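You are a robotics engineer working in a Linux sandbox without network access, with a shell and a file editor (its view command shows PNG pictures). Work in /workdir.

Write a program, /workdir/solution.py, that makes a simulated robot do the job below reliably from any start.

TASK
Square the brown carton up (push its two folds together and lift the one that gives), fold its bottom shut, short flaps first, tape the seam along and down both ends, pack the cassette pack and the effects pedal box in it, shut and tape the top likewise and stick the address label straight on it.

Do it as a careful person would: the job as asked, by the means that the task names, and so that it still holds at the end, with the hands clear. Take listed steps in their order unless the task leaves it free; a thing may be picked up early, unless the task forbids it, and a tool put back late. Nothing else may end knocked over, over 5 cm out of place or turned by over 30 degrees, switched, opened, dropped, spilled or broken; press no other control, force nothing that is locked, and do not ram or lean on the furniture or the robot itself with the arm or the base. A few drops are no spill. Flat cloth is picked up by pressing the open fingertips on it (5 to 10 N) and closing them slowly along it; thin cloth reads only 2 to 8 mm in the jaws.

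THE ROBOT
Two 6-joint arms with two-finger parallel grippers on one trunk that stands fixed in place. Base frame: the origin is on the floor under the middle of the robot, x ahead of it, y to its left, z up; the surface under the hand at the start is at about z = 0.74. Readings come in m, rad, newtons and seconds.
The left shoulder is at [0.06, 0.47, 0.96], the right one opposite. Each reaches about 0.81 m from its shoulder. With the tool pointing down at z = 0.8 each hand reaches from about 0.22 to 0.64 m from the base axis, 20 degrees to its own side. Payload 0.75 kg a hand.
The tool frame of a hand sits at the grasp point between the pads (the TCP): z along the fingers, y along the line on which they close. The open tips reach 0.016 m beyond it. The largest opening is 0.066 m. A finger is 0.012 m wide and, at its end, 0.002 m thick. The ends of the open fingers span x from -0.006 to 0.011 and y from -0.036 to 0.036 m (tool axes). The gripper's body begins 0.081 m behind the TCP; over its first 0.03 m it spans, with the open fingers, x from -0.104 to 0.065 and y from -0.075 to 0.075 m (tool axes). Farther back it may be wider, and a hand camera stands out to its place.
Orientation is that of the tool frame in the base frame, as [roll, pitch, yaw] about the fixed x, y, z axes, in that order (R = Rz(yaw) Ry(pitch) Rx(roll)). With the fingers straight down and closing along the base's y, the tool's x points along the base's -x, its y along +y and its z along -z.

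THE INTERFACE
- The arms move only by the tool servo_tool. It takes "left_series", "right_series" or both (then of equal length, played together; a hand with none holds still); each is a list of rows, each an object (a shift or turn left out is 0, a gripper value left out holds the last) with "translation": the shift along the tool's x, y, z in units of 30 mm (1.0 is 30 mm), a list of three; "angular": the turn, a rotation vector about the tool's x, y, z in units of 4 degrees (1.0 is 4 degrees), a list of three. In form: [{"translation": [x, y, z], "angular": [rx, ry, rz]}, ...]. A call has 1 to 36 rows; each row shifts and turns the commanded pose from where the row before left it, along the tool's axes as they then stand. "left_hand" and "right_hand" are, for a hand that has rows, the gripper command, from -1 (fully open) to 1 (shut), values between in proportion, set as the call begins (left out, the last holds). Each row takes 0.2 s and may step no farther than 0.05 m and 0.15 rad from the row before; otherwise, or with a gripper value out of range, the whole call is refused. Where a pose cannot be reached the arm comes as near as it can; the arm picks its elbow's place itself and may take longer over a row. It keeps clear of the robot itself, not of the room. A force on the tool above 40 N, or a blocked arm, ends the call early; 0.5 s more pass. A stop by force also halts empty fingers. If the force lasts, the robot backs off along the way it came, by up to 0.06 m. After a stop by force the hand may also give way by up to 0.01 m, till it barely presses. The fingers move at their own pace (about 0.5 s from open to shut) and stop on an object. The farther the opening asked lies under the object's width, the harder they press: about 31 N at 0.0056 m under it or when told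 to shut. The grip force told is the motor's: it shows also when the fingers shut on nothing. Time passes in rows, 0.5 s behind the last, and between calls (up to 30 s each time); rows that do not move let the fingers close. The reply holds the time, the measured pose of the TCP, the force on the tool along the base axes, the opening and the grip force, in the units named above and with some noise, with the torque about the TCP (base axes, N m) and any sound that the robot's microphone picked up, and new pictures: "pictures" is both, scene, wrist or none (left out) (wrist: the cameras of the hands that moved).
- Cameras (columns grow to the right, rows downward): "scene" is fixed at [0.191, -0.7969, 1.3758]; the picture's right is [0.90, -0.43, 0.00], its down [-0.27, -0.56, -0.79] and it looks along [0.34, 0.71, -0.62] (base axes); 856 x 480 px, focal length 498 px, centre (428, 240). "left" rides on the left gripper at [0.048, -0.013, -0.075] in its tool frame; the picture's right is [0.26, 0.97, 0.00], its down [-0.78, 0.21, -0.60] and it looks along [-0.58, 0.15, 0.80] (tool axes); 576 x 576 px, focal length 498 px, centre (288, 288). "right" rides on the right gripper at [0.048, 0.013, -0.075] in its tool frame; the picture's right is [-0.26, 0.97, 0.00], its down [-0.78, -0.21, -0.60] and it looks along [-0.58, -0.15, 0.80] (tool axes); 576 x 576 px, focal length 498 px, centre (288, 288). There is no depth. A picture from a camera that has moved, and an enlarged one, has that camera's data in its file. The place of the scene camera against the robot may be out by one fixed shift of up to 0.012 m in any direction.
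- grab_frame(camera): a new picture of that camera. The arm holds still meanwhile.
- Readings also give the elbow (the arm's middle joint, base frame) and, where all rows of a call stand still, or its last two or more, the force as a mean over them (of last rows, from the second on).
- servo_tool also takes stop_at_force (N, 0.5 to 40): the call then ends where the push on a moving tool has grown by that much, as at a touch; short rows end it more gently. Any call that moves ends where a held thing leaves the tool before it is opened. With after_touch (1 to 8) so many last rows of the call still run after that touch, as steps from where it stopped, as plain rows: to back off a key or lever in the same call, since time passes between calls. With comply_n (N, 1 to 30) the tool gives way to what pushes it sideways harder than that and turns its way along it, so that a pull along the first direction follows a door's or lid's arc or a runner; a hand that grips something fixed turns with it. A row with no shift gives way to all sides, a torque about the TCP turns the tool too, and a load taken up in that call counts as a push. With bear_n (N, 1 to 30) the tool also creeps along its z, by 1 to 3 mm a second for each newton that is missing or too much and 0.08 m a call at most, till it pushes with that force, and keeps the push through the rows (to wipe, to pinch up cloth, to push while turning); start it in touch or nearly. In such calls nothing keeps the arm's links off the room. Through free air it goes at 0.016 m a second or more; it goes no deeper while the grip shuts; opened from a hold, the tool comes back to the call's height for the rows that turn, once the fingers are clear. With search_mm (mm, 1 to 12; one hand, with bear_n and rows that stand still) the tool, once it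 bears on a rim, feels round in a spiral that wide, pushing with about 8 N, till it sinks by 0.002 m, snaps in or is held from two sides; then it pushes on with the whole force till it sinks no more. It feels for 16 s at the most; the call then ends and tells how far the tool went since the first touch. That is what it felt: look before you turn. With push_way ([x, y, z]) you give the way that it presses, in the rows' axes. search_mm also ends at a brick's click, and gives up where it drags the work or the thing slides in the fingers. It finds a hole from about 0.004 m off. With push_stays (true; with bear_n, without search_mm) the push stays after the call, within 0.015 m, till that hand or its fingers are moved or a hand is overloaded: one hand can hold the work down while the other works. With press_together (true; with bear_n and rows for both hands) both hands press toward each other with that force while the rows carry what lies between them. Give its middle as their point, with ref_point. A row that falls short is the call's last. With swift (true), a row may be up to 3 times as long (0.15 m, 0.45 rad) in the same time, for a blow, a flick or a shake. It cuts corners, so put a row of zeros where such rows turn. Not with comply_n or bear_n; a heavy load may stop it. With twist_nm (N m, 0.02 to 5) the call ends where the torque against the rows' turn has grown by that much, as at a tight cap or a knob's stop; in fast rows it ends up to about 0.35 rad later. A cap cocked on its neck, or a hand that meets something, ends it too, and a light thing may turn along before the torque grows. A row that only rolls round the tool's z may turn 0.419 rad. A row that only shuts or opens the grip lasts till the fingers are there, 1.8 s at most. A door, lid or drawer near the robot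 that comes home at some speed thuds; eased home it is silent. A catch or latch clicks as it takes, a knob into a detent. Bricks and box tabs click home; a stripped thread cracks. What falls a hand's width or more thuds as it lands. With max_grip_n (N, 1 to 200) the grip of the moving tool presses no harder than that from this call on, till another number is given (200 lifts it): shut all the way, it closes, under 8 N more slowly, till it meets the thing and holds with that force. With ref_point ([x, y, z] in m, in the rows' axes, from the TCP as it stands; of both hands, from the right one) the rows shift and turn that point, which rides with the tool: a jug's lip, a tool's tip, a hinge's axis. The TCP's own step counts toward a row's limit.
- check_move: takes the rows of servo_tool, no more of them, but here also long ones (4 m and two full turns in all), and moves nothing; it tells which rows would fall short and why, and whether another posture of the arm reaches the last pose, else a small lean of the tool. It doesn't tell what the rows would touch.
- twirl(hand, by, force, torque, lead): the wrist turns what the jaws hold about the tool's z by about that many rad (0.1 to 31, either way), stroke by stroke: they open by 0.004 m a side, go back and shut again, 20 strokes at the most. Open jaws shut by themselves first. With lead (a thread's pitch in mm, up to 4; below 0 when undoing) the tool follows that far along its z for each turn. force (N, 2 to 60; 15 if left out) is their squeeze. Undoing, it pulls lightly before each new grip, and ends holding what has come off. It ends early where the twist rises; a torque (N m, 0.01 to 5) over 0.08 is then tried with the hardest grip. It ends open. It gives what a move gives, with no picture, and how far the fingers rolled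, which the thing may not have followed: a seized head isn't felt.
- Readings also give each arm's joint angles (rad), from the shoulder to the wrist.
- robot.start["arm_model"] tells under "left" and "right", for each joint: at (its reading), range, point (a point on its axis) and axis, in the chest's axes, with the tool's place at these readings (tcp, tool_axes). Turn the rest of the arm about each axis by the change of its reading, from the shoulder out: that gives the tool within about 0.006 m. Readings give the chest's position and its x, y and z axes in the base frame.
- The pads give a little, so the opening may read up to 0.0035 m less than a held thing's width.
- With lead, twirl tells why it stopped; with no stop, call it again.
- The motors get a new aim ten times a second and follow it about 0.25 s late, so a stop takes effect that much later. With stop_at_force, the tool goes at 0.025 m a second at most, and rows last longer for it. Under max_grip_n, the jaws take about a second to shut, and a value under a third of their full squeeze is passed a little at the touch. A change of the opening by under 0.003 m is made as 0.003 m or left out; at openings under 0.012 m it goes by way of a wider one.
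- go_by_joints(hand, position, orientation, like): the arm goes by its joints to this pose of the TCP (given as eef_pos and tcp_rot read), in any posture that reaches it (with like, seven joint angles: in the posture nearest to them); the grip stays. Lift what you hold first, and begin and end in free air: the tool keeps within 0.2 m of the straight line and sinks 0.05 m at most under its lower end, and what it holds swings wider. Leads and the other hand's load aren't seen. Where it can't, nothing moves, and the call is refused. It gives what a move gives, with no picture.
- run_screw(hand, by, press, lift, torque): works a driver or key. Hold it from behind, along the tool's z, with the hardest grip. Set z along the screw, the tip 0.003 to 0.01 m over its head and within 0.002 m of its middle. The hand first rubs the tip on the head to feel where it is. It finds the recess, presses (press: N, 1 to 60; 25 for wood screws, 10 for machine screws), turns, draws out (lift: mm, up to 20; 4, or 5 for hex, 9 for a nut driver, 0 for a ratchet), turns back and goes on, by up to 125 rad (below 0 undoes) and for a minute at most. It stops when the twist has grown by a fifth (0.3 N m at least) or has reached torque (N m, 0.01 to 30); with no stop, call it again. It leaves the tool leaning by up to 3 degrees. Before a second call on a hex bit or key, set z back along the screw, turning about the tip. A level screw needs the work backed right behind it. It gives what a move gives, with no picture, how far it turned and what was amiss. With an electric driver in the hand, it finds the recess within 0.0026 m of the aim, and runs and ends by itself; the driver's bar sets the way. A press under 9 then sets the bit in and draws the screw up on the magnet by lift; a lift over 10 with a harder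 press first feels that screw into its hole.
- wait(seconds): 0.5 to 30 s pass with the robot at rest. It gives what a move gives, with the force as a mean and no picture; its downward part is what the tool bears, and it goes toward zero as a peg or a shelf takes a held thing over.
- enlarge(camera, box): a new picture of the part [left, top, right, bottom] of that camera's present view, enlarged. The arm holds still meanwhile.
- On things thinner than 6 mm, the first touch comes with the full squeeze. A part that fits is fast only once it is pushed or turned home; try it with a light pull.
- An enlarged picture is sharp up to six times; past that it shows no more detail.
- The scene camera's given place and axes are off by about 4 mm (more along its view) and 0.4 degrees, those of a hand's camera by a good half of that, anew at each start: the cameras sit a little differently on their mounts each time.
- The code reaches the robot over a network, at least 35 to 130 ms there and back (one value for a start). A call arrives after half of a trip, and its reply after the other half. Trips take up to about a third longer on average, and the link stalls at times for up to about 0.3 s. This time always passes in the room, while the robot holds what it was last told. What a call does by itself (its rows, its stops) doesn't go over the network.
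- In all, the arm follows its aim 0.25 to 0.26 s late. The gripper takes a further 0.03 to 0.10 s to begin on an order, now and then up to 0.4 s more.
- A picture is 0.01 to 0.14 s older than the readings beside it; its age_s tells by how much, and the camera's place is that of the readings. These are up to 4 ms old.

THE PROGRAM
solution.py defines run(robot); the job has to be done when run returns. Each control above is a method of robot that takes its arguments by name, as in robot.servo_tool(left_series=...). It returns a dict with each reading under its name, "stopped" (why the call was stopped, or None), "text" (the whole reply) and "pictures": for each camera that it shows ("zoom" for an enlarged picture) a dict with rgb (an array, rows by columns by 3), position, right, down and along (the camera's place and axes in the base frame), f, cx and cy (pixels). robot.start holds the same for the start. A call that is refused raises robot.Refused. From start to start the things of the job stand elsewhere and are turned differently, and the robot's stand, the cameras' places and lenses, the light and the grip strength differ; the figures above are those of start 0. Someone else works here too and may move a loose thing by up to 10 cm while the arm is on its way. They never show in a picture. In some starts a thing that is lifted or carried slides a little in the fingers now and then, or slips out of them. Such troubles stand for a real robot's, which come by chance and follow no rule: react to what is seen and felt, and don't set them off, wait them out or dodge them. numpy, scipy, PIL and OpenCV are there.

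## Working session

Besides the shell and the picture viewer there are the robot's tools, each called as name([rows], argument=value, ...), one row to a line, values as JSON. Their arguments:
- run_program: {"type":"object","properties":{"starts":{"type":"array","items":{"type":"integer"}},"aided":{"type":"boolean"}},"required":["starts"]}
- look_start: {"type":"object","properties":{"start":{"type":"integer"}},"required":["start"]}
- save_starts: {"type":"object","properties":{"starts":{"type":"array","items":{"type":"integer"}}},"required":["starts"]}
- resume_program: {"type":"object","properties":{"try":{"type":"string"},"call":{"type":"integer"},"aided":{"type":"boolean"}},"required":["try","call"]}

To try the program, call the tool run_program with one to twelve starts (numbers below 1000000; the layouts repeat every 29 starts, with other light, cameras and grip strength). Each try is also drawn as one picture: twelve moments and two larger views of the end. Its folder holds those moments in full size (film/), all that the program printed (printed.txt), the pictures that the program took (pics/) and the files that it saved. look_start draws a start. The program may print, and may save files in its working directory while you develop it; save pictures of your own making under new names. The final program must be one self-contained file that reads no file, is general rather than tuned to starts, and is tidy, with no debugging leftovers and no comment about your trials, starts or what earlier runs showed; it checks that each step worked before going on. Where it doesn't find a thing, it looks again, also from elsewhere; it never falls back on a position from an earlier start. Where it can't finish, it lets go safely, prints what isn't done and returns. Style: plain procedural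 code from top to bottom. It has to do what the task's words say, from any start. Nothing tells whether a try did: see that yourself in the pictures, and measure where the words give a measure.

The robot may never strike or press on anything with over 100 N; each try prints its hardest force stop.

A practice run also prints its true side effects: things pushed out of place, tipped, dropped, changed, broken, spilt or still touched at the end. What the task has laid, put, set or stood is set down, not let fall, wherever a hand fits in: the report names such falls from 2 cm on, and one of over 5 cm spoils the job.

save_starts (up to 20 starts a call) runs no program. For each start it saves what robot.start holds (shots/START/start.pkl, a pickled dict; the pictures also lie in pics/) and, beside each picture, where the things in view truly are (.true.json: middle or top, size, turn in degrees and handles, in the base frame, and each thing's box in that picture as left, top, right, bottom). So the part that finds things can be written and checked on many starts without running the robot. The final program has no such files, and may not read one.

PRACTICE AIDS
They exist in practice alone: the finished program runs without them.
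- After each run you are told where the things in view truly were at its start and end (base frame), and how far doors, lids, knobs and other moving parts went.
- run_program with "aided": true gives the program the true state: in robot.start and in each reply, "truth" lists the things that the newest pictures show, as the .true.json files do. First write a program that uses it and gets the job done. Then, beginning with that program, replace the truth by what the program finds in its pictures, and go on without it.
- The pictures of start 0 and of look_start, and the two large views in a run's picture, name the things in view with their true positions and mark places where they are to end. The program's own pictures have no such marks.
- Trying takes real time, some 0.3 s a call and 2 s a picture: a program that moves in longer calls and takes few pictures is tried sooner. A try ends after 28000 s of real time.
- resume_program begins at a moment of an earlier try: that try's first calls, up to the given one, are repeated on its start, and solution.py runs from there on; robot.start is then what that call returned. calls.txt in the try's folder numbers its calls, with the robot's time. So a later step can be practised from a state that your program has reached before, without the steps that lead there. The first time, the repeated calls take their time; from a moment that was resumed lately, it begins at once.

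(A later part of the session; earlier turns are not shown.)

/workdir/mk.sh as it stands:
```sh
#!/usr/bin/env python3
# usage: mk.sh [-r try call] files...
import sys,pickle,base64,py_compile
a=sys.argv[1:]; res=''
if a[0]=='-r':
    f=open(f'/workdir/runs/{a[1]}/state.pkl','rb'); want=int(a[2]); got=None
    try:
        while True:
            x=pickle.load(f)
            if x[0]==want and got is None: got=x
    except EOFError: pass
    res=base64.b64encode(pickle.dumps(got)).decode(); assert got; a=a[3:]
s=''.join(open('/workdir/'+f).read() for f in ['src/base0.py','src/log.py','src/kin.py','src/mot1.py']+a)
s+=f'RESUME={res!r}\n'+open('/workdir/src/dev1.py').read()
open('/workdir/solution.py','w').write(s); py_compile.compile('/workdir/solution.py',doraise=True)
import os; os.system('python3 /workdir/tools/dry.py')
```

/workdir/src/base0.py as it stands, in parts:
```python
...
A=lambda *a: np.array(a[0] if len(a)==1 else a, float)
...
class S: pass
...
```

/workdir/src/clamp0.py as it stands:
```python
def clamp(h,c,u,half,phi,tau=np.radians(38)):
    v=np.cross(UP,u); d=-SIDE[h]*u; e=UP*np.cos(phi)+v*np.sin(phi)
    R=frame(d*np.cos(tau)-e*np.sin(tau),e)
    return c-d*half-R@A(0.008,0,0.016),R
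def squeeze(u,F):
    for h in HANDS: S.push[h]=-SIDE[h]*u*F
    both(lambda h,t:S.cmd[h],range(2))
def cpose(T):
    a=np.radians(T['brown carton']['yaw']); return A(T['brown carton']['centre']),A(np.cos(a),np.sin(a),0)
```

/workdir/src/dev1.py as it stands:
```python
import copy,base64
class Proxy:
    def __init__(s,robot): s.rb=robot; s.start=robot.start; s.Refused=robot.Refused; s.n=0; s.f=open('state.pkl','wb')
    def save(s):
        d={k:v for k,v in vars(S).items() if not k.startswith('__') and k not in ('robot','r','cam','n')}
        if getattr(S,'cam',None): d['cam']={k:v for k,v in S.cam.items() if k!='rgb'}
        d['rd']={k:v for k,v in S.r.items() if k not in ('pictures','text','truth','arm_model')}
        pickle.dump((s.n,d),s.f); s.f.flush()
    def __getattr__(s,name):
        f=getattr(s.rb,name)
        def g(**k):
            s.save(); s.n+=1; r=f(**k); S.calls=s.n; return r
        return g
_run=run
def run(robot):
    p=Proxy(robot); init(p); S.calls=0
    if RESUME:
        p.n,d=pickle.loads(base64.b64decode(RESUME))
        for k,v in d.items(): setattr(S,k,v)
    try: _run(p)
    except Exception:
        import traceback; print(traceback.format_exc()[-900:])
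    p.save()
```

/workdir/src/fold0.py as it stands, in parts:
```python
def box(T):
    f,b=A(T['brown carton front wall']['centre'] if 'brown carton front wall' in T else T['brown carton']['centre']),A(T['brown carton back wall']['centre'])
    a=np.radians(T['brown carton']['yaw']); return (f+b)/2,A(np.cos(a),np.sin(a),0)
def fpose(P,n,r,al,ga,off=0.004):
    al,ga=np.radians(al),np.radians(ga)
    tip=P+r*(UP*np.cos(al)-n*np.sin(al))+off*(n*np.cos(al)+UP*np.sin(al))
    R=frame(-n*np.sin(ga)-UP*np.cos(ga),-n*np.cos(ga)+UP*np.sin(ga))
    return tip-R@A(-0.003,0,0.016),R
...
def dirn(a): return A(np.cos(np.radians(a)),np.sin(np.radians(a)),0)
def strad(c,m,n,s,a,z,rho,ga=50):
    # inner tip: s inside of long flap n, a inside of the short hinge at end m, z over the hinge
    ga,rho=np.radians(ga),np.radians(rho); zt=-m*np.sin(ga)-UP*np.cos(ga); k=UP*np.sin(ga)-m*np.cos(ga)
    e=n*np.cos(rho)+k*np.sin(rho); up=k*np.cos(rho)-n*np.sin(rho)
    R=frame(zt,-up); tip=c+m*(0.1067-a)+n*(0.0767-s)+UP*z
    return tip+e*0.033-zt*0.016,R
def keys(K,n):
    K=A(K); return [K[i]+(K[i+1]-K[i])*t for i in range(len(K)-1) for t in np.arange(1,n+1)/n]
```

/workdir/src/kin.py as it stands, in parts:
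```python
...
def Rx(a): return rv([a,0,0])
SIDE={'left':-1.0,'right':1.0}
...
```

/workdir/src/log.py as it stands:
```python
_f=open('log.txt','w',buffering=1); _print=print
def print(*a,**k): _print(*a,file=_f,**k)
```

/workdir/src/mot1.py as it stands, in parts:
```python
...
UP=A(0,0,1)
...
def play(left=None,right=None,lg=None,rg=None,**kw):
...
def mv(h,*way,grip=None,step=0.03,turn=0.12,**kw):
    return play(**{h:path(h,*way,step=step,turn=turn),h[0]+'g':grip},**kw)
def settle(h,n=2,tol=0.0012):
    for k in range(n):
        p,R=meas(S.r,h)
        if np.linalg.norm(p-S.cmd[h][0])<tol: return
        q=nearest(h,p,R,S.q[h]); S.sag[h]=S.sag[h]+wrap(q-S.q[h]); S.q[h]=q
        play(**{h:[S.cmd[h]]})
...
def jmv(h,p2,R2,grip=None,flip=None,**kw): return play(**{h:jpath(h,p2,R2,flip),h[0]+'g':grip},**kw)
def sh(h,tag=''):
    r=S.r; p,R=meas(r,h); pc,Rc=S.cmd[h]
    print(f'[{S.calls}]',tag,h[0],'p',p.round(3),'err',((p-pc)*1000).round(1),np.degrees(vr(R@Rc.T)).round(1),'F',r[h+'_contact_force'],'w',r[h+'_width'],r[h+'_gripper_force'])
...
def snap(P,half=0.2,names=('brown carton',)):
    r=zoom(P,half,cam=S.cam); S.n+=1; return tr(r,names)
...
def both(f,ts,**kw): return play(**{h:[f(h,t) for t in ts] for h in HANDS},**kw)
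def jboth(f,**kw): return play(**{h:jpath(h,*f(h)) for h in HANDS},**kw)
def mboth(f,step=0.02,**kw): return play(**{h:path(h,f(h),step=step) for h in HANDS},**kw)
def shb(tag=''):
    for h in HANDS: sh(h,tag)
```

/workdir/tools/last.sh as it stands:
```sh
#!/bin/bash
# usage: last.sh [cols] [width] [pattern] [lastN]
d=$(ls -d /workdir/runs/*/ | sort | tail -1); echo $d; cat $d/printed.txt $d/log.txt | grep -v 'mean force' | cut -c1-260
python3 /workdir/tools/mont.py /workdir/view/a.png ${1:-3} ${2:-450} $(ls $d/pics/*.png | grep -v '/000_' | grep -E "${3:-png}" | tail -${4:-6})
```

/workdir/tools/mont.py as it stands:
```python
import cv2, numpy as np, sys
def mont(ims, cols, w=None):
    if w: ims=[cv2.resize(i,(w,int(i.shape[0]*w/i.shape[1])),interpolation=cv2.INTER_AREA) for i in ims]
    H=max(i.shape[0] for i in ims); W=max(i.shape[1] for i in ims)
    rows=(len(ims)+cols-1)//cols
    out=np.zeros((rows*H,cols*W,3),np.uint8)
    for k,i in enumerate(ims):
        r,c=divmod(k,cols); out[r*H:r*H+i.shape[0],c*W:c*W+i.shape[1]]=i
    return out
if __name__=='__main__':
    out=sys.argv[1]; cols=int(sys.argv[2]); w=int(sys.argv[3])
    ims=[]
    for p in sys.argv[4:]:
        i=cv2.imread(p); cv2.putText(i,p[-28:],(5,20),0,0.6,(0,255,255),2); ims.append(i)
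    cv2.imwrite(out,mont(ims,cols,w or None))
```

View /workdir/view/a.png

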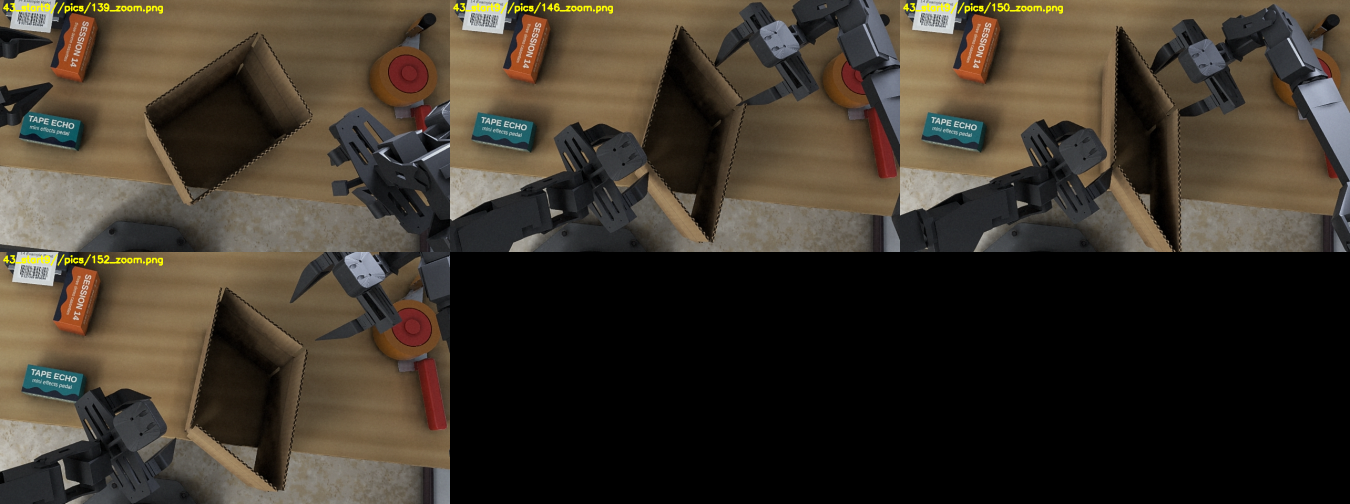

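```bash
cd /workdir && cat exp/f1.py exp/f3.py exp/f4.py exp/p1.py exp/s1.py; ls runs | tail -15; cat runs/035_start9/log.txt | cut -c1-230 | tail -20
```

```text
def run(robot):
    c=A(0.42,-0.1,0.87)
    mv('right',A(0.497,-0.15,0.95)); mv('right',A(0.497,-0.15,0.923),step=0.008); sh('right'); snap(c)
    mv('right',S.cmd['right'][0],grip=0); mv('right',A(0.497,-0.16,0.97),(A(0.497,-0.2,1.03),Rx(0.4)@S.cmd['right'][1]),A(0.42,-0.33,1.05)); T=snap(c)
    c,u=box(T); c[2]=0.913
    f=lambda h,r,al,ga:fpose(c+SIDE[h]*u*0.1067,SIDE[h]*u,r,al,ga)
    jboth(lambda h:f(h,0.06,-35,60),lg=0.3,rg=0.3); mboth(lambda h:f(h,0.05,-15,60)); settle('left'); settle('right')
    both(lambda h,t:f(h,0.05-t*0.015/90,t,60-t/4),np.arange(-10,46,5)); shb(); snap(c)
    both(lambda h,t:f(h,0.05-t*0.015/90,t,60-t/4),np.arange(50,91,5)); shb(); snap(c)
    both(lambda h,t:f(h,0.05-t*0.015/90,t,60-t/4),np.arange(95,121,5)); shb(); snap(c)
    robot.wait(seconds=15); snap(c)
    both(lambda h,t:f(h,0.05-t*0.015/90,t,60-t/4),np.arange(115,20,-5)); shb(); snap(c)
    robot.wait(seconds=20); snap(c)
def run(robot):
    c=A(0.415,-0.1155,0.9165); a=np.radians(-88); u=A(np.cos(a),np.sin(a),0)
    mboth(lambda h:(S.cmd[h][0]+u*SIDE[h]*0.04+UP*0.07,S.cmd[h][1]),lg=1,rg=1)
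    mboth(lambda h:lpose(c,u,h,0.06,20,-0.005,0.05,0.01));mboth(lambda h:lpose(c,u,h,0.06,15,-0.005)); settle('left'); settle('right')
    for a0,a1 in ((10,-40),(-45,-85)):
        both(lambda h,t:lpose(c,u,h,0.055,t,-0.005),np.arange(a0,a1-1,-5)); shb(a1); snap(c)
    robot.wait(seconds=5)
    both(lambda h,t:lpose(c,u,h,0.055,t,-0.005),np.arange(-80,0,10)); mboth(lambda h:lpose(c,u,h,0.06,0,-0.005,0.06,0.06)); T=snap(c)
    c,u=box(T); c[2]=0.913
    f=lambda h,r,al,ga:fpose(c+SIDE[h]*u*0.1067,SIDE[h]*u,r,al,ga)
    mboth(lambda h:f(h,0.06,25,50),lg=0.5,rg=0.5); settle('left'); settle('right')
    g=lambda h,t:f(h,0.05,t,np.interp(t,[30,90,150],[50,35,12]))
    for a0,a1 in ((30,90),(95,125),(130,150)):
        both(g,np.arange(a0,a1+1,5)); shb(a1); snap(c)
    robot.wait(seconds=15); snap(c)
    both(g,np.arange(145,20,-5)); shb(); snap(c)
def run(robot):
    c=A(0.3665,-0.1235,0.9165); a=np.radians(-68); u=A(np.cos(a),np.sin(a),0)
    mboth(lambda h:(S.cmd[h][0]+u*SIDE[h]*0.04+UP*0.07,S.cmd[h][1]),lg=1,rg=1)
    a0={'right':-10,'left':-34}
    jboth(lambda h:lpose2(c,u,h,0.06,a0[h]-20,up=0.08,out=0.06,lean=0.0));mboth(lambda h:lpose2(c,u,h,0.06,a0[h]-20)); settle('left'); settle('right')
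    both(lambda h,t:lpose2(c,u,h,0.058,a0[h]+t),np.arange(-15,1,5))
    for t0,t1 in ((5,30),(35,50),(55,75),(80,100)):
        both(lambda h,t:lpose2(c,u,h,0.058,a0[h]+t*(100-a0[h])/100),np.arange(t0,t1+1,5)); shb(t1); T=snap(c)
        if np.linalg.norm(meas(S.r,'left')[0]-S.cmd['left'][0])>0.025: return
    robot.wait(seconds=15); snap(c)
    both(lambda h,t:lpose2(c,u,h,0.058,t),np.arange(95,20,-5)); shb(); snap(c)
def run(robot):
    T=snap(A(0.46,-0.147,0.8)); c,u=cpose(T); v=np.cross(UP,u)
    mboth(lambda h:(S.cmd[h][0]+UP*0.16-SIDE[h]*u*-0.04,S.cmd[h][1]))
    b=A(T['brown carton back wall']['centre']); print(b)
    for s in (1,-1):
        R=frame(v,u*s); print(s,ik('right',b-v*0.06,R), ik('right',A(0.42,-0.175,0.93),Rz(-np.pi/2)@rv(-u*np.pi/2)@R))
    R=frame(v,u); Rt=rv(-u*0.3)@R
    jmv('right',b-v*0.17+UP*0.12,Rt,grip=-1); mv('right',(b-v*0.16+UP*0.01,Rt),(b-v*0.12,rv(-u*0.15)@R),(b-v*0.09,R)); settle('right'); pic('right')
    mv('right',b-v*0.058,step=0.008); settle('right'); mv('right',S.cmd['right'][0],grip=1); sh('right'); pic('right'); snap(c)
    p=S.cmd['right'][0]
    mv('right',p+UP*0.08,step=0.01); sh('right'); snap(c)
    R2=rv(-u*np.pi/2)@R
    mv('right',(A(0.47,-0.17,0.99),R2),turn=0.08); sh('right'); snap(c)
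    mv('right',(A(0.42,-0.185,0.97),Rz(-np.pi/2)@R2),turn=0.08); sh('right'); snap(c)
    mv('right',A(0.42,-0.185,0.923),step=0.008); sh('right'); snap(c)
    mv('right',S.cmd['right'][0],grip=0); mv('right',S.cmd['right'][0]+UP*0.12); snap(c)
def run(robot):
    a=np.radians(-90); u=A(np.cos(a),np.sin(a),0); v=A(-u[1],u[0],0); c=A(0.49,-0.055,0.74)
    hz=unit(v+0.55*u); Rl=frame(hz*0.72-UP*0.69,np.cross(UP,hz)); 
    tip=c+u*0.015-v*0.14; pl=tip-Rl[:,2]*0.016
    jmv('left',pl+UP*0.12,Rl,grip=1); mv('left',pl+UP*0.02); settle('left'); touch('left',coarse=0.016); sh('left'); z0=meas(S.r,'left')[0][2]
    mv('left',A(pl[0],pl[1],z0+0.0055)); settle('left'); sh('left'); pic('left')
    mv('left',S.cmd['left'][0]+v*0.02,step=0.003); sh('left'); pic('left'); tr(S.r)
    mv('left',S.cmd['left'][0]-UP*0.012,step=0.004); sh('left'); pic('left'); T=snap(c+u*0.07); c=A(T['brown carton']['centre']); c[2]=0.74
    Rr=frame(-u*np.cos(0.7)-UP*np.sin(0.7),v); low=Rr[:,1]*np.sign(-Rr[2,1])*0.034+Rr[:,2]*0.016
    p=c+u*0.275-v*0.02-low
    jmv('right',p+UP*0.1,Rr,grip=-1); mv('right',p+UP*0.02); settle('right'); touch('right',coarse=0.016); sh('right')
    mv('right',S.cmd['right'][0]-u*0.035+UP*0.003,step=0.004); sh('right'); snap(c+u*0.07)
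    for a0,a1 in ((0,10),(10,25),(25,50),(50,90)):
        P=[]
        for a in np.radians(np.arange(a0+2.5,a1+1,2.5)):
            P.append((c+u*0.105-v*0.02+0.135*(u*np.cos(a)+UP*np.sin(a))-low,Rr))
        play(right=P); sh('right'); sh('left'); T=snap(c+u*0.07)
        if T['brown carton left wall']['now']<a1*0.4: break
029_start9
030_start9
031_start9
032_start9
033_start9
034_start9
035_start9
036_start9
037_start9
038_start9
039_start9
040_start9
041_start9
042_start9
043_start9
[105]  r p [ 0.495 -0.143  0.93 ] err [-1.9  6.7  6.6] [ 1.9 -0.6  0.7] F [4.0, 5.9, 11.0] w 0.0026 32.6
   T[106]: brown carton [0.342, -0.108, 0.874] yaw -90.0 tilt 90 | bb=1 bt=-1 bw=96 fb=0 ft=1 lb=0 lt=1 lw=84 rb=-0 rt=-0 rw=84 
   text: ['left_mean force: [1.17, -1.42, -1.42]', 'right_mean force: [1.83, 2.34, 3.65]']
   T[109]: brown carton [0.342, -0.103, 0.866] yaw -90.0 tilt 90 | bb=1 bt=-1 bw=96 fb=0 ft=1 lb=0 lt=1 lw=84 rb=0 rt=-0 rw=84 
[115]  l p [ 0.423 -0.016  0.963] err [4.5 5.9 4.4] [-0.2 -0.2  0.1] F [-5.4, 9.9, 2.2] w 0.0231 0.2
[115]  r p [ 0.422 -0.203  0.963] err [ 3.1 -2.1  4.7] [ 0.2 -0.9 -0.8] F [-3.4, -5.0, 4.1] w 0.0235 0.1
   T[116]: brown carton [0.338, -0.111, 0.866] yaw -87.0 tilt 90 | bb=-1 bt=-1 bw=96 fb=-1 ft=1 lb=36 lt=1 lw=84 rb=36 rt=-0 rw=84 
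[117]  l p [ 0.422 -0.031  0.95 ] err [ 3.7  0.5 18.7] [-1.9 -0.7  0.4] F [-4.0, 7.8, 10.7] w 0.023 0.0
[117]  r p [ 0.422 -0.187  0.944] err [ 3.9  3.2 12.3] [ 1.4 -1.4 -1.1] F [-3.4, -2.0, 10.8] w 0.0235 0.0
   T[118]: brown carton [0.338, -0.114, 0.866] yaw -88.0 tilt 90 | bb=-5 bt=-1 bw=95 fb=-4 ft=1 lb=63 lt=1 lw=85 rb=66 rt=-0 rw=85 
[119]  l p [ 0.419 -0.03   0.928] err [ 0.4 -3.3 11.7] [-1.5 -0.6 -0.1] F [-3.4, 1.6, 4.2] w 0.0228 0.0
[119]  r p [ 0.42  -0.189  0.925] err [1.5 6.1 8.4] [ 1.1 -1.3 -0.2] F [-2.7, 2.1, 5.4] w 0.0236 0.1
   T[120]: brown carton [0.337, -0.115, 0.866] yaw -88.0 tilt 90 | bb=-2 bt=-1 bw=93 fb=-2 ft=2 lb=103 lt=1 lw=87 rb=92 rt=-0 rw=87 
   T[122]: brown carton [0.337, -0.115, 0.866] yaw -88.0 tilt 90 | bb=-1 bt=-1 bw=93 fb=-2 ft=2 lb=106 lt=1 lw=87 rb=93 rt=-0 rw=87 
[123]  l p [ 0.42  -0.009  0.967] err [ 1.2  0.1 -1. ] [ 0.1 -0.1 -0.1] F [6.5, -6.2, -1.2] w 0.0231 0.0
[123]  r p [ 0.419 -0.214  0.97 ] err [ 0.7 -0.4  1.7] [-0.1 -0.4  0.1] F [5.0, 1.7, 0.1] w 0.0235 0.0
   T[124]: brown carton [0.338, -0.115, 0.866] yaw -88.0 tilt 90 | bb=-1 bt=0 bw=93 fb=-2 ft=1 lb=63 lt=1 lw=87 rb=55 rt=-0 rw=87 
   T[126]: brown carton [0.338, -0.115, 0.866] yaw -88.0 tilt 90 | bb=-1 bt=0 bw=93 fb=-2 ft=1 lb=63 lt=1 lw=87 rb=55 rt=-0 rw=87 
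```

```bash
cd /workdir && cat > exp/f6.py <<'E'
def run(robot):
    c=A(0.412,-0.121,0.913); d=dirn(129); n=-dirn(39)
    f=lambda h,k:strad(c,-SIDE[h]*d,n,*k); s=0.0767-0.033+0.066
    shb(); snap(c)
    jboth(lambda h:f(h,(s,-0.05,0.09,0,40)),lg=-1,rg=-1); snap(c); mboth(lambda h:f(h,(s,-0.025,0.055,0,45))); settle('left'); settle('right'); snap(c)
    for a in (-0.015,-0.005,0.005,0.015):
        mboth(lambda h:f(h,(s,a,0.055,0,45)),step=0.005); shb(a); snap(c)
E
./mk.sh -r 041_start9 109 src/clamp0.py src/fold0.py exp/f6.py
```

```text
dry ok
```

resume_program(try="041_start9", call=109, aided=true)

```text
start 9: the program ran to its end; ended at 304 s after 16 calls; force stops 0; side effects: post carton left bottom is still touched; post carton right bottom is still touched; post carton front bottom is still touched; post carton back bottom is still touched; picture: runs/044_start9/film.png
truly, at the start (base frame, m): brown carton middle [0.49, -0.055, 0.742], turned -90.0 degrees; cassette pack middle [0.548, 0.108, 0.775], turned 164.0 degrees; brown carton inside top [0.445, -0.055, 0.818], turned -90.0 degrees; effects pedal box middle [0.387, 0.18, 0.764], turned -94.0 degrees; address label middle [0.62, 0.24, 0.815], turned -90.0 degrees; brown carton back bottom flap middle [0.401, -0.205, 0.751], turned to 0.0 degrees (shut 90.0, open 0.0); brown carton front bottom flap middle [0.401, -0.055, 0.742], turned to 0.0 degrees (shut 90.0, open 0.0); brown carton back wall middle [0.49, -0.205, 0.751], turned to 178.0 degrees (shut 90.0, open 0.0); brown carton left bottom flap middle [0.405, -0.025, 0.748], turned to 0.0 degrees (shut 90.0, open 0.0); brown carton left wall middle [0.49, -0.025, 0.748], turned to 2.0 degrees (shut 90.0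, open 0.0); brown carton back top flap middle [0.579, -0.205, 0.751], turned to 0.0 degrees (shut 90.0, open 0.0); brown carton front top flap middle [0.579, -0.055, 0.742], turned to 0.0 degrees (shut 90.0, open 0.0); brown carton left top flap middle [0.575, -0.025, 0.748], turned to 0.0 degrees (shut 90.0, open 0.0); label feeder middle [0.646, 0.24, 0.777], turned -90.0 degrees; red tape gun middle [0.529, -0.486, 0.769], turned 10.0 degrees
truly, at the end (base frame, m): brown carton middle [0.473, -0.076, 0.866], turned 154.0 degrees; cassette pack middle [0.551, 0.159, 0.775], turned 172.0 degrees; brown carton inside top [0.439, -0.145, 0.911], turned 154.0 degrees; effects pedal box middle [0.387, 0.18, 0.764], turned -94.0 degrees; address label middle [0.62, 0.24, 0.815], turned -90.0 degrees; brown carton right bottom flap middle [0.32, -0.079, 0.951], turned to 5.0 degrees (shut 90.0, open 0.0); brown carton left bottom flap middle [0.506, -0.169, 0.951], turned to 5.6 degrees (shut 90.0, open 0.0); brown carton right wall middle [0.317, -0.077, 0.866], turned to 64.4 degrees (shut 90.0, open 0.0); brown carton left wall middle [0.509, -0.172, 0.866], turned to 64.4 degrees (shut 90.0, open 0.0); brown carton back bottom flap middle [0.353, -0.173, 0.955], turned to -0.8 degrees (shut 90.0, open 0.0); brown carton front bottom flap middle [0.473, -0.075, 0.955], turned to -0.8 degrees (shut 90.0, open 0.0); brown carton back wall middle [0.353, -0.173, 0.866], turned to 115.6 degrees (shut 90.0, open 0.0); brown carton right top flap middle [0.318, -0.077, 0.782], turned to -0.0 degrees (shut 90.0, open 0.0); brown carton left top flap middle [0.508, -0.171, 0.782], turned to 1.3 degrees (shut 90.0, open 0.0); brown carton back top flap middle [0.353, -0.173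, 0.778], turned to -0.1 degrees (shut 90.0, open 0.0); brown carton front top flap middle [0.472, -0.076, 0.778], turned to 0.8 degrees (shut 90.0, open 0.0)
truly, parts that move: brown carton back bottom flap turns from 90 (shut) to 0 (open) degrees: 0 at the start, -0.8 to 1.2 on the way, -0.8 at the end; brown carton front bottom flap turns from 90 (shut) to 0 (open) degrees: 0 at the start, -0.8 to 0 on the way, -0.8 at the end; brown carton back wall turns from 90 (shut) to 0 (open) degrees: 178 at the start, 95.9 to 178 on the way, 115.6 at the end; brown carton left bottom flap turns from 90 (shut) to 0 (open) degrees: 0 at the start, 0 to 6.7 on the way, 5.6 at the end; brown carton left wall turns from 90 (shut) to 0 (open) degrees: 2 at the start, 2 to 84.1 on the way, 64.4 at the end; brown carton back top flap turns from 90 (shut) to 0 (open) degrees: 0 at the start, -0.6 to 0 on the way, -0.1 at the end; brown carton front top flap turns from 90 (shut) to 0 (open) degrees: 0 at the start, 0 to 1.4 on the way, 0.8 at the end; brown carton left top flap turns from 90 (shut) to 0 (open) degrees: 0 at the start, 0 to 1.4 on the way, 1.3 at the end
```

```bash
cd /workdir && tools/last.sh 3 450 zoom 6
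```

```text
/workdir/runs/044_start9/
[109]  l p [0.434 0.146 1.087] err [-0.6  3.8  2.6] [-0. -0.  0.] F [2.9, -1.7, -0.2] w 0.066 0.0
[109]  r p [ 0.338 -0.284  1.049] err [-3.8  0.9  5.9] [ 2.  -1.1  0.6] F [4.1, 4.0, 1.4] w 0.0427 0.1
   T[110]: brown carton [0.475, -0.077, 0.866] yaw 131.0 tilt 90 | bb=1 bt=-1 bw=96 fb=0 ft=1 lb=0 lt=1 lw=84 rb=-0 rt=-0 rw=84 
   T[112]: brown carton [0.475, -0.077, 0.866] yaw 131.0 tilt 90 | bb=1 bt=-1 bw=96 fb=0 ft=1 lb=0 lt=1 lw=84 rb=-0 rt=-0 rw=84 
   T[117]: brown carton [0.475, -0.077, 0.866] yaw 131.0 tilt 90 | bb=1 bt=-1 bw=96 fb=0 ft=1 lb=0 lt=1 lw=84 rb=-0 rt=-0 rw=84 
[118] -0.015 l p [ 0.328 -0.016  0.976] err [-0.3  1.3 -3.5] [ 0.1  0.3 -0.1] F [-3.3, 6.1, -1.8] w 0.066 0.0
[118] -0.015 r p [ 0.496 -0.224  0.977] err [ 0.4  0.3 -1.9] [-0.   0.3 -0.1] F [11.4, 3.5, 0.5] w 0.0656 0.0
   T[119]: brown carton [0.475, -0.077, 0.866] yaw 131.0 tilt 90 | bb=1 bt=-1 bw=96 fb=0 ft=1 lb=0 lt=1 lw=84 rb=-0 rt=-0 rw=84 
[120] -0.005 l p [ 0.334 -0.024  0.976] err [-0.5  1.  -3.4] [ 0.2  0.4 -0.1] F [-3.6, 6.4, -1.8] w 0.066 0.2
[120] -0.005 r p [ 0.489 -0.217  0.977] err [-0.3 -0.1 -2.5] [-0.1  0.3 -0.1] F [10.1, 2.9, 0.2] w 0.0656 0.0
   T[121]: brown carton [0.474, -0.077, 0.866] yaw 131.0 tilt 90 | bb=1 bt=-1 bw=96 fb=0 ft=1 lb=0 lt=1 lw=84 rb=0 rt=-0 rw=84 
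[122] 0.005 l p [ 0.34  -0.032  0.976] err [-1.   1.2 -3.8] [0.6 0.2 0.1] F [-5.1, 8.4, -1.2] w 0.066 0.0
[122] 0.005 r p [ 0.484 -0.212  0.978] err [ 1.1 -3.5 -0.8] [-0.1  0.2 -0.3] F [11.7, 0.3, 0.3] w 0.0656 0.1
   T[123]: brown carton [0.473, -0.077, 0.866] yaw 133.0 tilt 90 | bb=1 bt=-1 bw=96 fb=0 ft=1 lb=7 lt=1 lw=84 rb=7 rt=-0 rw=84 
[124] 0.015 l p [ 0.346 -0.04   0.976] err [-1.7  1.4 -3.5] [0.5 0.2 0.2] F [-3.9, 5.9, -0.6] w 0.066 0.1
[124] 0.015 r p [ 0.479 -0.204  0.978] err [ 2.1 -2.7 -1. ] [-0.3  0.1 -0.4] F [9.8, 1.6, 1.2] w 0.0656 0.0
   T[125]: brown carton [0.473, -0.076, 0.866] yaw 154.0 tilt 90 | bb=-1 bt=-0 bw=116 fb=-1 ft=1 lb=6 lt=1 lw=64 rb=5 rt=-0 rw=64 
```

View /workdir/view/a.png

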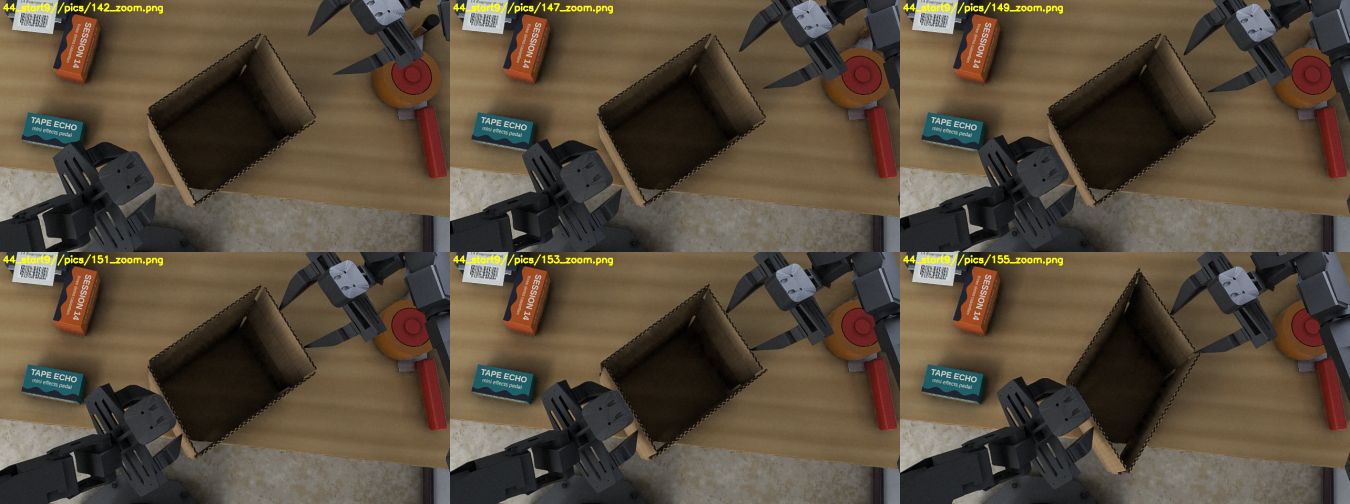

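```bash
cd /workdir && cat > exp/f7.py <<'E'
def run(robot):
    c=A(0.415,-0.1155,0.913); u=dirn(-88)
    f=lambda h,r,al,ga:fpose(c+SIDE[h]*u*0.1067,SIDE[h]*u,r,al,ga)
    g=lambda h,t:f(h,0.05-t*0.015/90,t,60-t/4)
    for n in (2,6):
        both(g,np.arange(30,121,5)); shb(); snap(c)
        for k in range(n): robot.wait(seconds=30)
        snap(c)
        both(g,np.arange(115,20,-5)); snap(c)
        robot.wait(seconds=30); snap(c)
E
./mk.sh -r 035_start9 126 src/clamp0.py src/fold0.py exp/f7.py
```

```text
dry ok
```

resume_program(try="035_start9", call=126, aided=true)

```text
start 9: the program ran to its end; ended at 665 s after 22 calls; force stops 0; side effects: none; picture: runs/045_start9/film.png
truly, at the start (base frame, m): brown carton middle [0.49, -0.055, 0.742], turned -90.0 degrees; cassette pack middle [0.548, 0.108, 0.775], turned 164.0 degrees; brown carton inside top [0.445, -0.055, 0.818], turned -90.0 degrees; effects pedal box middle [0.387, 0.18, 0.764], turned -94.0 degrees; address label middle [0.62, 0.24, 0.815], turned -90.0 degrees; brown carton back bottom flap middle [0.401, -0.205, 0.751], turned to 0.0 degrees (shut 90.0, open 0.0); brown carton front bottom flap middle [0.401, -0.055, 0.742], turned to 0.0 degrees (shut 90.0, open 0.0); brown carton back wall middle [0.49, -0.205, 0.751], turned to 178.0 degrees (shut 90.0, open 0.0); brown carton left bottom flap middle [0.405, -0.025, 0.748], turned to 0.0 degrees (shut 90.0, open 0.0); brown carton left wall middle [0.49, -0.025, 0.748], turned to 2.0 degrees (shut 90.0, open 0.0); brown carton back top flap middle [0.579, -0.205, 0.751], turned to 0.0 degrees (shut 90.0, open 0.0); brown carton front top flap middle [0.579, -0.055, 0.742], turned to 0.0 degrees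 (shut 90.0, open 0.0); brown carton left top flap middle [0.575, -0.025, 0.748], turned to 0.0 degrees (shut 90.0, open 0.0); label feeder middle [0.646, 0.24, 0.777], turned -90.0 degrees; red tape gun middle [0.529, -0.486, 0.769], turned 10.0 degrees
truly, at the end (base frame, m): brown carton middle [0.34, -0.118, 0.866], turned -88.0 degrees; cassette pack middle [0.551, 0.159, 0.775], turned 172.0 degrees; brown carton inside top [0.417, -0.115, 0.911], turned -88.0 degrees; effects pedal box middle [0.387, 0.18, 0.764], turned -94.0 degrees; address label middle [0.62, 0.24, 0.815], turned -90.0 degrees; brown carton left bottom flap middle [0.413, -0.047, 0.927], turned to 69.1 degrees (shut 90.0, open 0.0); brown carton right bottom flap middle [0.421, -0.192, 0.932], turned to 60.4 degrees (shut 90.0, open 0.0); brown carton left wall middle [0.413, -0.012, 0.866], turned to 87.5 degrees (shut 90.0, open 0.0); brown carton right wall middle [0.421, -0.225, 0.866], turned to 87.5 degrees (shut 90.0, open 0.0); brown carton front bottom flap middle [0.34, -0.118, 0.955], turned to -0.7 degrees (shut 90.0, open 0.0); brown carton back bottom flap middle [0.495, -0.119, 0.955], turned to -1.4 degrees (shut 90.0, open 0.0); brown carton back wall middle [0.494, -0.119, 0.866], turned to 92.5 degrees (shut 90.0, open 0.0); brown carton left top flap middle [0.413, -0.012, 0.782], turned to 1.3 degrees (shut 90.0, open 0.0); brown carton right top flap middle [0.421, -0.225, 0.782], turned to -0.0 degrees (shut 90.0, open 0.0); brown carton front top flap middle [0.34, -0.118, 0.778], turned to -0.0 degrees (shut 90.0, open 0.0); brown carton back top flap middle [0.493, -0.119, 0.778], turned to 1.1 degrees (shut 90.0, open 0.0)
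truly, parts that move: brown carton back bottom flap turns from 90 (shut) to 0 (open) degrees: 0 at the start, -1.4 to 0 on the way, -1.4 at the end; brown carton front bottom flap turns from 90 (shut) to 0 (open) degrees: 0 at the start, -1.5 to 0 on the way, -0.7 at the end; brown carton back wall turns from 90 (shut) to 0 (open) degrees: 178 at the start, 92.3 to 178 on the way, 92.5 at the end; brown carton left bottom flap turns from 90 (shut) to 0 (open) degrees: 0 at the start, 0 to 115.2 on the way, 69.1 at the end; brown carton left wall turns from 90 (shut) to 0 (open) degrees: 2 at the start, 2 to 87.7 on the way, 87.5 at the end; brown carton back top flap turns from 90 (shut) to 0 (open) degrees: 0 at the start, 0 to 1.6 on the way, 1.1 at the end; brown carton front top flap turns from 90 (shut) to 0 (open) degrees: 0 at the start, -0.6 to 0.9 on the way, -0 at the end; brown carton left top flap turns from 90 (shut) to 0 (open) degrees: 0 at the start, 0 to 1.3 on the way, 1.3 at the end
```

```bash
cd /workdir && tools/last.sh 3 450 zoom 3
```

```text
/workdir/runs/045_start9/
[127]  l p [ 0.412 -0.034  0.928] err [-0.3 -2.1 11.4] [-1.1 -0.4 -0.5] F [-6.6, 8.1, 5.5] w 0.0231 0.6
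[127]  r p [ 0.42  -0.194  0.923] err [1.6 5.4 6.3] [ 1.  -1.3 -0.4] F [-3.2, 0.5, 4.6] w 0.0235 0.1
   T[128]: brown carton [0.339, -0.116, 0.866] yaw -88.0 tilt 90 | bb=-1 bt=0 bw=92 fb=-1 ft=1 lb=101 lt=1 lw=88 rb=96 rt=-0 rw=88 
   T[131]: brown carton [0.34, -0.116, 0.866] yaw -88.0 tilt 90 | bb=-1 bt=1 bw=92 fb=-1 ft=-0 lb=101 lt=1 lw=88 rb=101 rt=-0 rw=88 
   T[133]: brown carton [0.34, -0.116, 0.866] yaw -88.0 tilt 90 | bb=-1 bt=1 bw=93 fb=-1 ft=0 lb=63 lt=1 lw=87 rb=60 rt=-0 rw=87 
   T[135]: brown carton [0.34, -0.116, 0.866] yaw -88.0 tilt 90 | bb=-1 bt=1 bw=93 fb=-1 ft=0 lb=63 lt=1 lw=87 rb=60 rt=-0 rw=87 
[136]  l p [ 0.413 -0.034  0.924] err [ 1.3 -2.2  7.1] [-0.7 -0.3 -0.3] F [-6.0, 7.0, 4.7] w 0.0231 0.1
[136]  r p [ 0.419 -0.195  0.922] err [1.4 4.6 5.3] [ 0.9 -1.2 -0. ] F [-3.1, 1.0, 3.9] w 0.0235 0.1
   T[137]: brown carton [0.34, -0.117, 0.866] yaw -88.0 tilt 90 | bb=-1 bt=1 bw=92 fb=-1 ft=0 lb=109 lt=1 lw=88 rb=97 rt=-0 rw=88 
   T[144]: brown carton [0.341, -0.118, 0.866] yaw -88.0 tilt 90 | bb=-1 bt=2 bw=92 fb=-1 ft=-1 lb=115 lt=1 lw=88 rb=102 rt=-0 rw=88 
   T[146]: brown carton [0.34, -0.118, 0.866] yaw -88.0 tilt 90 | bb=-1 bt=1 bw=92 fb=-1 ft=-0 lb=69 lt=1 lw=88 rb=60 rt=-0 rw=88 
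   T[148]: brown carton [0.34, -0.118, 0.866] yaw -88.0 tilt 90 | bb=-1 bt=1 bw=92 fb=-1 ft=-0 lb=69 lt=1 lw=88 rb=60 rt=-0 rw=88 
```

```bash
cd /workdir && cat runs/041_start9/log.txt | cut -c1-200; tail -12 runs/041_start9/calls.txt | cut -c1-200; ls -lt exp | head -8; cat exp/k1.py | head -30
```

```text
[106]  r p [ 0.34  -0.159  0.923] err [-2.5  5.6  6.1] [ 1.6 -0.6  0.3] F [0.7, 1.8, 11.8] w 0.0026 32.8
   text: ['left_mean force: [3.11, -2.31, -0.92]', 'right_mean force: [0.77, 1.05, 4.89]']
   T[109]: brown carton [0.475, -0.077, 0.866] yaw 131.0 tilt 90 | bb=1 bt=-1 bw=96 fb=0 ft=1 lb=0 lt=1 lw=84 rb=-0 rt=-0 rw=84 
Traceback (most recent call last):
  File "solution.py", line 284, in run
    try: _run(p)
         ~~~~^^^
  File "solution.py", line 259, in run
    jboth(lambda h:f(h,(0.045,-0.05,0.1,0)),lg=-1,rg=-1); mboth(lambda h:f(h,(0.045,-0.03,0.055,0))); settle('left'); settle('right'); snap(c)
    ~~~~~^^^^^^^^^^^^^^^^^^^^^^^^^^^^^^^^^^^^^^^^^^^^^^^
  File "solution.py", line 208, in jboth
    def jboth(f,**kw): return play(**{h:jpath(h,*f(h)) for h in HANDS},**kw)
                                        ~~~~~^^^^^^^^^
  File "solution.py", line 156, in jpath
    q2=min(s,key=lambda s:np.abs(s-q).sum()) if flip is None else ik(h,A(p2),R2)[flip]
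       ~~~^^^^^^^^^^^^^^^^^^^^^^^^^^^^^^^^^^
ValueError: min() iterable argument is empty

98 268.4 s grab_frame
99 268.5 s enlarge
100 270.7 s servo_tool
101 270.8 s enlarge
102 275.5 s servo_tool
103 275.6 s enlarge
104 277.2 s servo_tool
105 284.3 s servo_tool
106 286.1 s servo_tool
107 287.0 s servo_tool
108 289.4 s servo_tool
109 289.5 s enlarge
total 92
-rw-r--r-- 1 agent agent  396 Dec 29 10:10 f7.py
-rw-r--r-- 1 agent agent  421 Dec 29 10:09 f6.py
-rw-r--r-- 1 agent agent 1151 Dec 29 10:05 f5.py
-rw-r--r-- 1 agent agent  871 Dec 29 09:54 t1.py
-rw-r--r-- 1 agent agent  779 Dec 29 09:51 f4.py
-rw-r--r-- 1 agent agent 1028 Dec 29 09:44 f3.py
-rw-r--r-- 1 agent agent  842 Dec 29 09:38 f2.py
def chk(h,way):
    rows=rows_to(*S.sent[h],way)
    r=S.robot.check_move(**{h+'_series':rows}); return r['text']
def run(robot):
    first=True
    for name,R in (('fwd,cam up',frame([1,0,0],[0,0,1])),('fwd,dummy right',frame([1,0,0],[0,1,0])),('45 down',frame([1,0,-1],[0,1,0]))):
      for y in (-0.1,-0.3):
        for z in (0.82,0.9,1.0,1.1):
            xs=np.arange(0.30,-0.05,-0.01)
            way=[(A(0.35,y,z)+R[:,2]*0.2,R)]+[(A(x,y,z)+R[:,2]*0.2,R) for x in xs]
            t=chk('right',way)
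            if first: print(t); first=False
            print(name,y,z,t[:230].replace('\n',' '))
```

```bash
cd /workdir && cat > exp/f8.py <<'E'
def run(robot):
    c=A(0.412,-0.121,0.913); d=dirn(131); n=-dirn(41)
    one=lambda k:(lambda p,R:(p-R[:,1]*np.sign(R[:,1]@n)*0.033,R))(*strad(c,d,n,*k))
    jmv('left',*one((0.03,-0.06,0.1,0,55)),grip=1); mv('left',one((0.03,-0.025,0.058,0,55))); settle('left')
    play(left=[one(k) for k in keys([(0.03,-0.025,0.058,0,55),(0.03,0,0.058,0,55),(0.03,0.02,0.052,0,55)],4)]); sh('left'); snap(c)
    play(left=[one(k) for k in keys([(0.03,0.02,0.052,0,55),(0.035,0.045,0.025,0,50),(0.035,0.048,-0.015,0,50)],5)]); sh('left'); snap(c)
    play(left=[one(k) for k in keys([(0.035,0.048,-0.015,0,50),(0.035,0.035,0.04,0,50),(0.035,-0.02,0.09,0,50)],3)])
    p,R=S.cmd['right']; mv('right',p,grip=0); mv('right',p+UP*0.03,(p+A(0,-0.04,0.11),Rx(0.4)@R),p+A(0.02,-0.14,0.13)); T=snap(c)
    c,u=box(T); c[2]=0.913; d=u*np.sign(u@d); n=-np.cross(d,UP)
    f=lambda h,k:strad(c,-SIDE[h]*d,n,*k)
    jboth(lambda h:f(h,(0.045,-0.04,0.1,0,50)),lg=-1,rg=-1); mboth(lambda h:f(h,(0.045,-0.025,0.058,0,50))); settle('left'); settle('right')
    mv('left',f('left',(0.045,0.035,0.035,0,50)),step=0.008); snap(c)
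    play(right=[f('right',k) for k in keys([(0.045,-0.025,0.058,0),(0.045,0,0.058,0),(0.045,0.02,0.052,0),(0.045,0.035,0.035,0)],4)]); shb(); snap(c)
    both(f,keys([(0.045,0.035,0.035,0),(0.045,0.045,0.02,0),(0.045,0.045,-0.012,0)],4)); shb(); snap(c)
    both(f,keys([(0.045,0.045,-0.012,0),(0.045,0.045,-0.012,50)],10)); shb(); snap(c)
    both(f,keys([(0.045,0.045,-0.012,50),(0.085,0.045,-0.012,50)],8)); shb(); snap(c)
    both(f,keys([(0.085,0.045,-0.012,50),(0.105,0.045,-0.008,30),(0.115,0.045,-0.004,0)],6)); shb(); snap(c)
E
./mk.sh -r 041_start9 106 src/clamp0.py src/fold0.py exp/f8.py
```

```text
DRY FAIL []
  File "<string>", line 288, in run
  File "<string>", line 259, in run
KeyError: 'brown carton'
```

```bash
cd /workdir && cat tools/dry.py; python3 - <<'E'
import re
s=open('/workdir/mk.sh').read()
s=s.replace("if x[0]==want and got is None: got=x","if x[0]==want and got is None: got=x\n            if got is not None and 'T' not in got[1] and 'T' in x[1]: got[1]['T']=x[1]['T']")
open('/workdir/mk.sh','w').write(s)
E
./mk.sh -r 041_start9 106 src/clamp0.py src/fold0.py exp/f8.py
```

```text
import os,sys,pickle,base64,numpy as np,tempfile
src=open('/workdir/solution.py').read(); os.chdir(tempfile.mkdtemp())
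g={}; exec(src,g); S=g['S']; Rot=g['Rot']
st=pickle.load(open('/workdir/shots/9/start.pkl','rb'))
if g['RESUME']: st.update(pickle.loads(base64.b64decode(g['RESUME']))[1]['rd'])
class Fake:
    start=st
    class Refused(Exception): pass
    def rep(s):
        r=dict(st); r['text']=''; r['stopped']=None; r['truth']=list(getattr(S,'T',{}).values())
        for h in ('left','right'):
            p,R=S.cmd[h]; r[h+'_eef_pos']=list(p); r[h+'_tcp_rot']=list(Rot.from_matrix(R).as_euler('xyz'))
            q=S.q[h]*g['A'](g['SIDE'][h],1,1,g['SIDE'][h],1,g['SIDE'][h]); r[h+'_joint angles']=[q[0],q[1],0,*q[2:]]
        r['pictures']={k:v for k,v in st['pictures'].items()}; r['pictures']['zoom']=st['pictures']['scene']
        return r
    def __getattr__(s,n): return lambda **k:s.rep()
g['run'](Fake()); t=open('log.txt').read()
if 'UNREACH' in t or 'Error' in t:
    print('DRY FAIL',[l for l in t.split('\n') if 'UNREACH' in l]); print('\n'.join(l for l in t.split('\n')[-30:] if 'in run' in l or 'Error' in l or l.startswith('    ') and '~' not in l and '^^' not in l)[-700:])
else: print('dry ok')
dry ok
```

resume_program(try="041_start9", call=106, aided=true)

```text
start 9: the program ran to its end; ended at 325 s after 28 calls; force stops 0; side effects: post carton back bottom is still touched; post carton left bottom is still touched; picture: runs/046_start9/film.png
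truly, at the start (base frame, m): brown carton middle [0.49, -0.055, 0.742], turned -90.0 degrees; cassette pack middle [0.548, 0.108, 0.775], turned 164.0 degrees; brown carton inside top [0.445, -0.055, 0.818], turned -90.0 degrees; effects pedal box middle [0.387, 0.18, 0.764], turned -94.0 degrees; address label middle [0.62, 0.24, 0.815], turned -90.0 degrees; brown carton back bottom flap middle [0.401, -0.205, 0.751], turned to 0.0 degrees (shut 90.0, open 0.0); brown carton front bottom flap middle [0.401, -0.055, 0.742], turned to 0.0 degrees (shut 90.0, open 0.0); brown carton back wall middle [0.49, -0.205, 0.751], turned to 178.0 degrees (shut 90.0, open 0.0); brown carton left bottom flap middle [0.405, -0.025, 0.748], turned to 0.0 degrees (shut 90.0, open 0.0); brown carton left wall middle [0.49, -0.025, 0.748], turned to 2.0 degrees (shut 90.0, open 0.0); brown carton back top flap middle [0.579, -0.205, 0.751], turned to 0.0 degrees (shut 90.0, open 0.0); brown carton front top flap middle [0.579, -0.055, 0.742], turned to 0.0 degrees (shut 90.0, open 0.0); brown carton left top flap middle [0.575, -0.025, 0.748], turned to 0.0 degrees (shut 90.0, open 0.0); label feeder middle [0.646, 0.24, 0.777], turned -90.0 degrees; red tape gun middle [0.529, -0.486, 0.769], turned 10.0 degrees
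truly, at the end (base frame, m): brown carton middle [0.531, -0.097, 0.864], turned 160.0 degrees; cassette pack middle [0.551, 0.159, 0.775], turned 172.0 degrees; brown carton inside top [0.506, -0.165, 0.915], turned 160.0 degrees; effects pedal box middle [0.387, 0.18, 0.764], turned -94.0 degrees; address label middle [0.62, 0.24, 0.815], turned -90.0 degrees; brown carton back bottom flap middle [0.414, -0.217, 0.958], turned to -36.9 degrees (shut 90.0, open 0.0); brown carton right bottom flap middle [0.378, -0.106, 0.955], turned to 0.2 degrees (shut 90.0, open 0.0); brown carton right wall middle [0.375, -0.112, 0.87], turned to 62.7 degrees (shut 90.0, open 0.0); brown carton back wall middle [0.42, -0.202, 0.876], turned to 117.3 degrees (shut 90.0, open 0.0); brown carton left bottom flap middle [0.576, -0.179, 0.955], turned to 2.6 degrees (shut 90.0, open 0.0); brown carton left wall middle [0.575, -0.186, 0.87], turned to 62.7 degrees (shut 90.0, open 0.0); brown carton front bottom flap middle [0.533, -0.089, 0.953], turned to -1.5 degrees (shut 90.0, open 0.0); brown carton right top flap middle [0.373, -0.119, 0.785], turned to -0.0 degrees (shut 90.0, open 0.0); brown carton back top flap middle [0.417, -0.21, 0.787], turned to -1.4 degrees (shut 90.0, open 0.0); brown carton left top flap middle [0.574, -0.194, 0.786], turned to -1.8 degrees (shut 90.0, open 0.0); brown carton front top flap middle [0.526, -0.109, 0.777], turned to 9.5 degrees (shut 90.0, open 0.0)
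truly, parts that move: brown carton back bottom flap turns from 90 (shut) to 0 (open) degrees: 0 at the start, -36.9 to 1.3 on the way, -36.9 at the end; brown carton front bottom flap turns from 90 (shut) to 0 (open) degrees: 0 at the start, -2.3 to 0 on the way, -1.5 at the end; brown carton back wall turns from 90 (shut) to 0 (open) degrees: 178 at the start, 95.9 to 178 on the way, 117.3 at the end; brown carton left bottom flap turns from 90 (shut) to 0 (open) degrees: 0 at the start, 0 to 6 on the way, 2.6 at the end; brown carton left wall turns from 90 (shut) to 0 (open) degrees: 2 at the start, 2 to 84.1 on the way, 62.7 at the end; brown carton back top flap turns from 90 (shut) to 0 (open) degrees: 0 at the start, -3.9 to 0 on the way, -1.4 at the end; brown carton front top flap turns from 90 (shut) to 0 (open) degrees: 0 at the start, -1.6 to 9.5 on the way, 9.5 at the end; brown carton left top flap turns from 90 (shut) to 0 (open) degrees: 0 at the start, -1.8 to 1.4 on the way, -1.8 at the end
```

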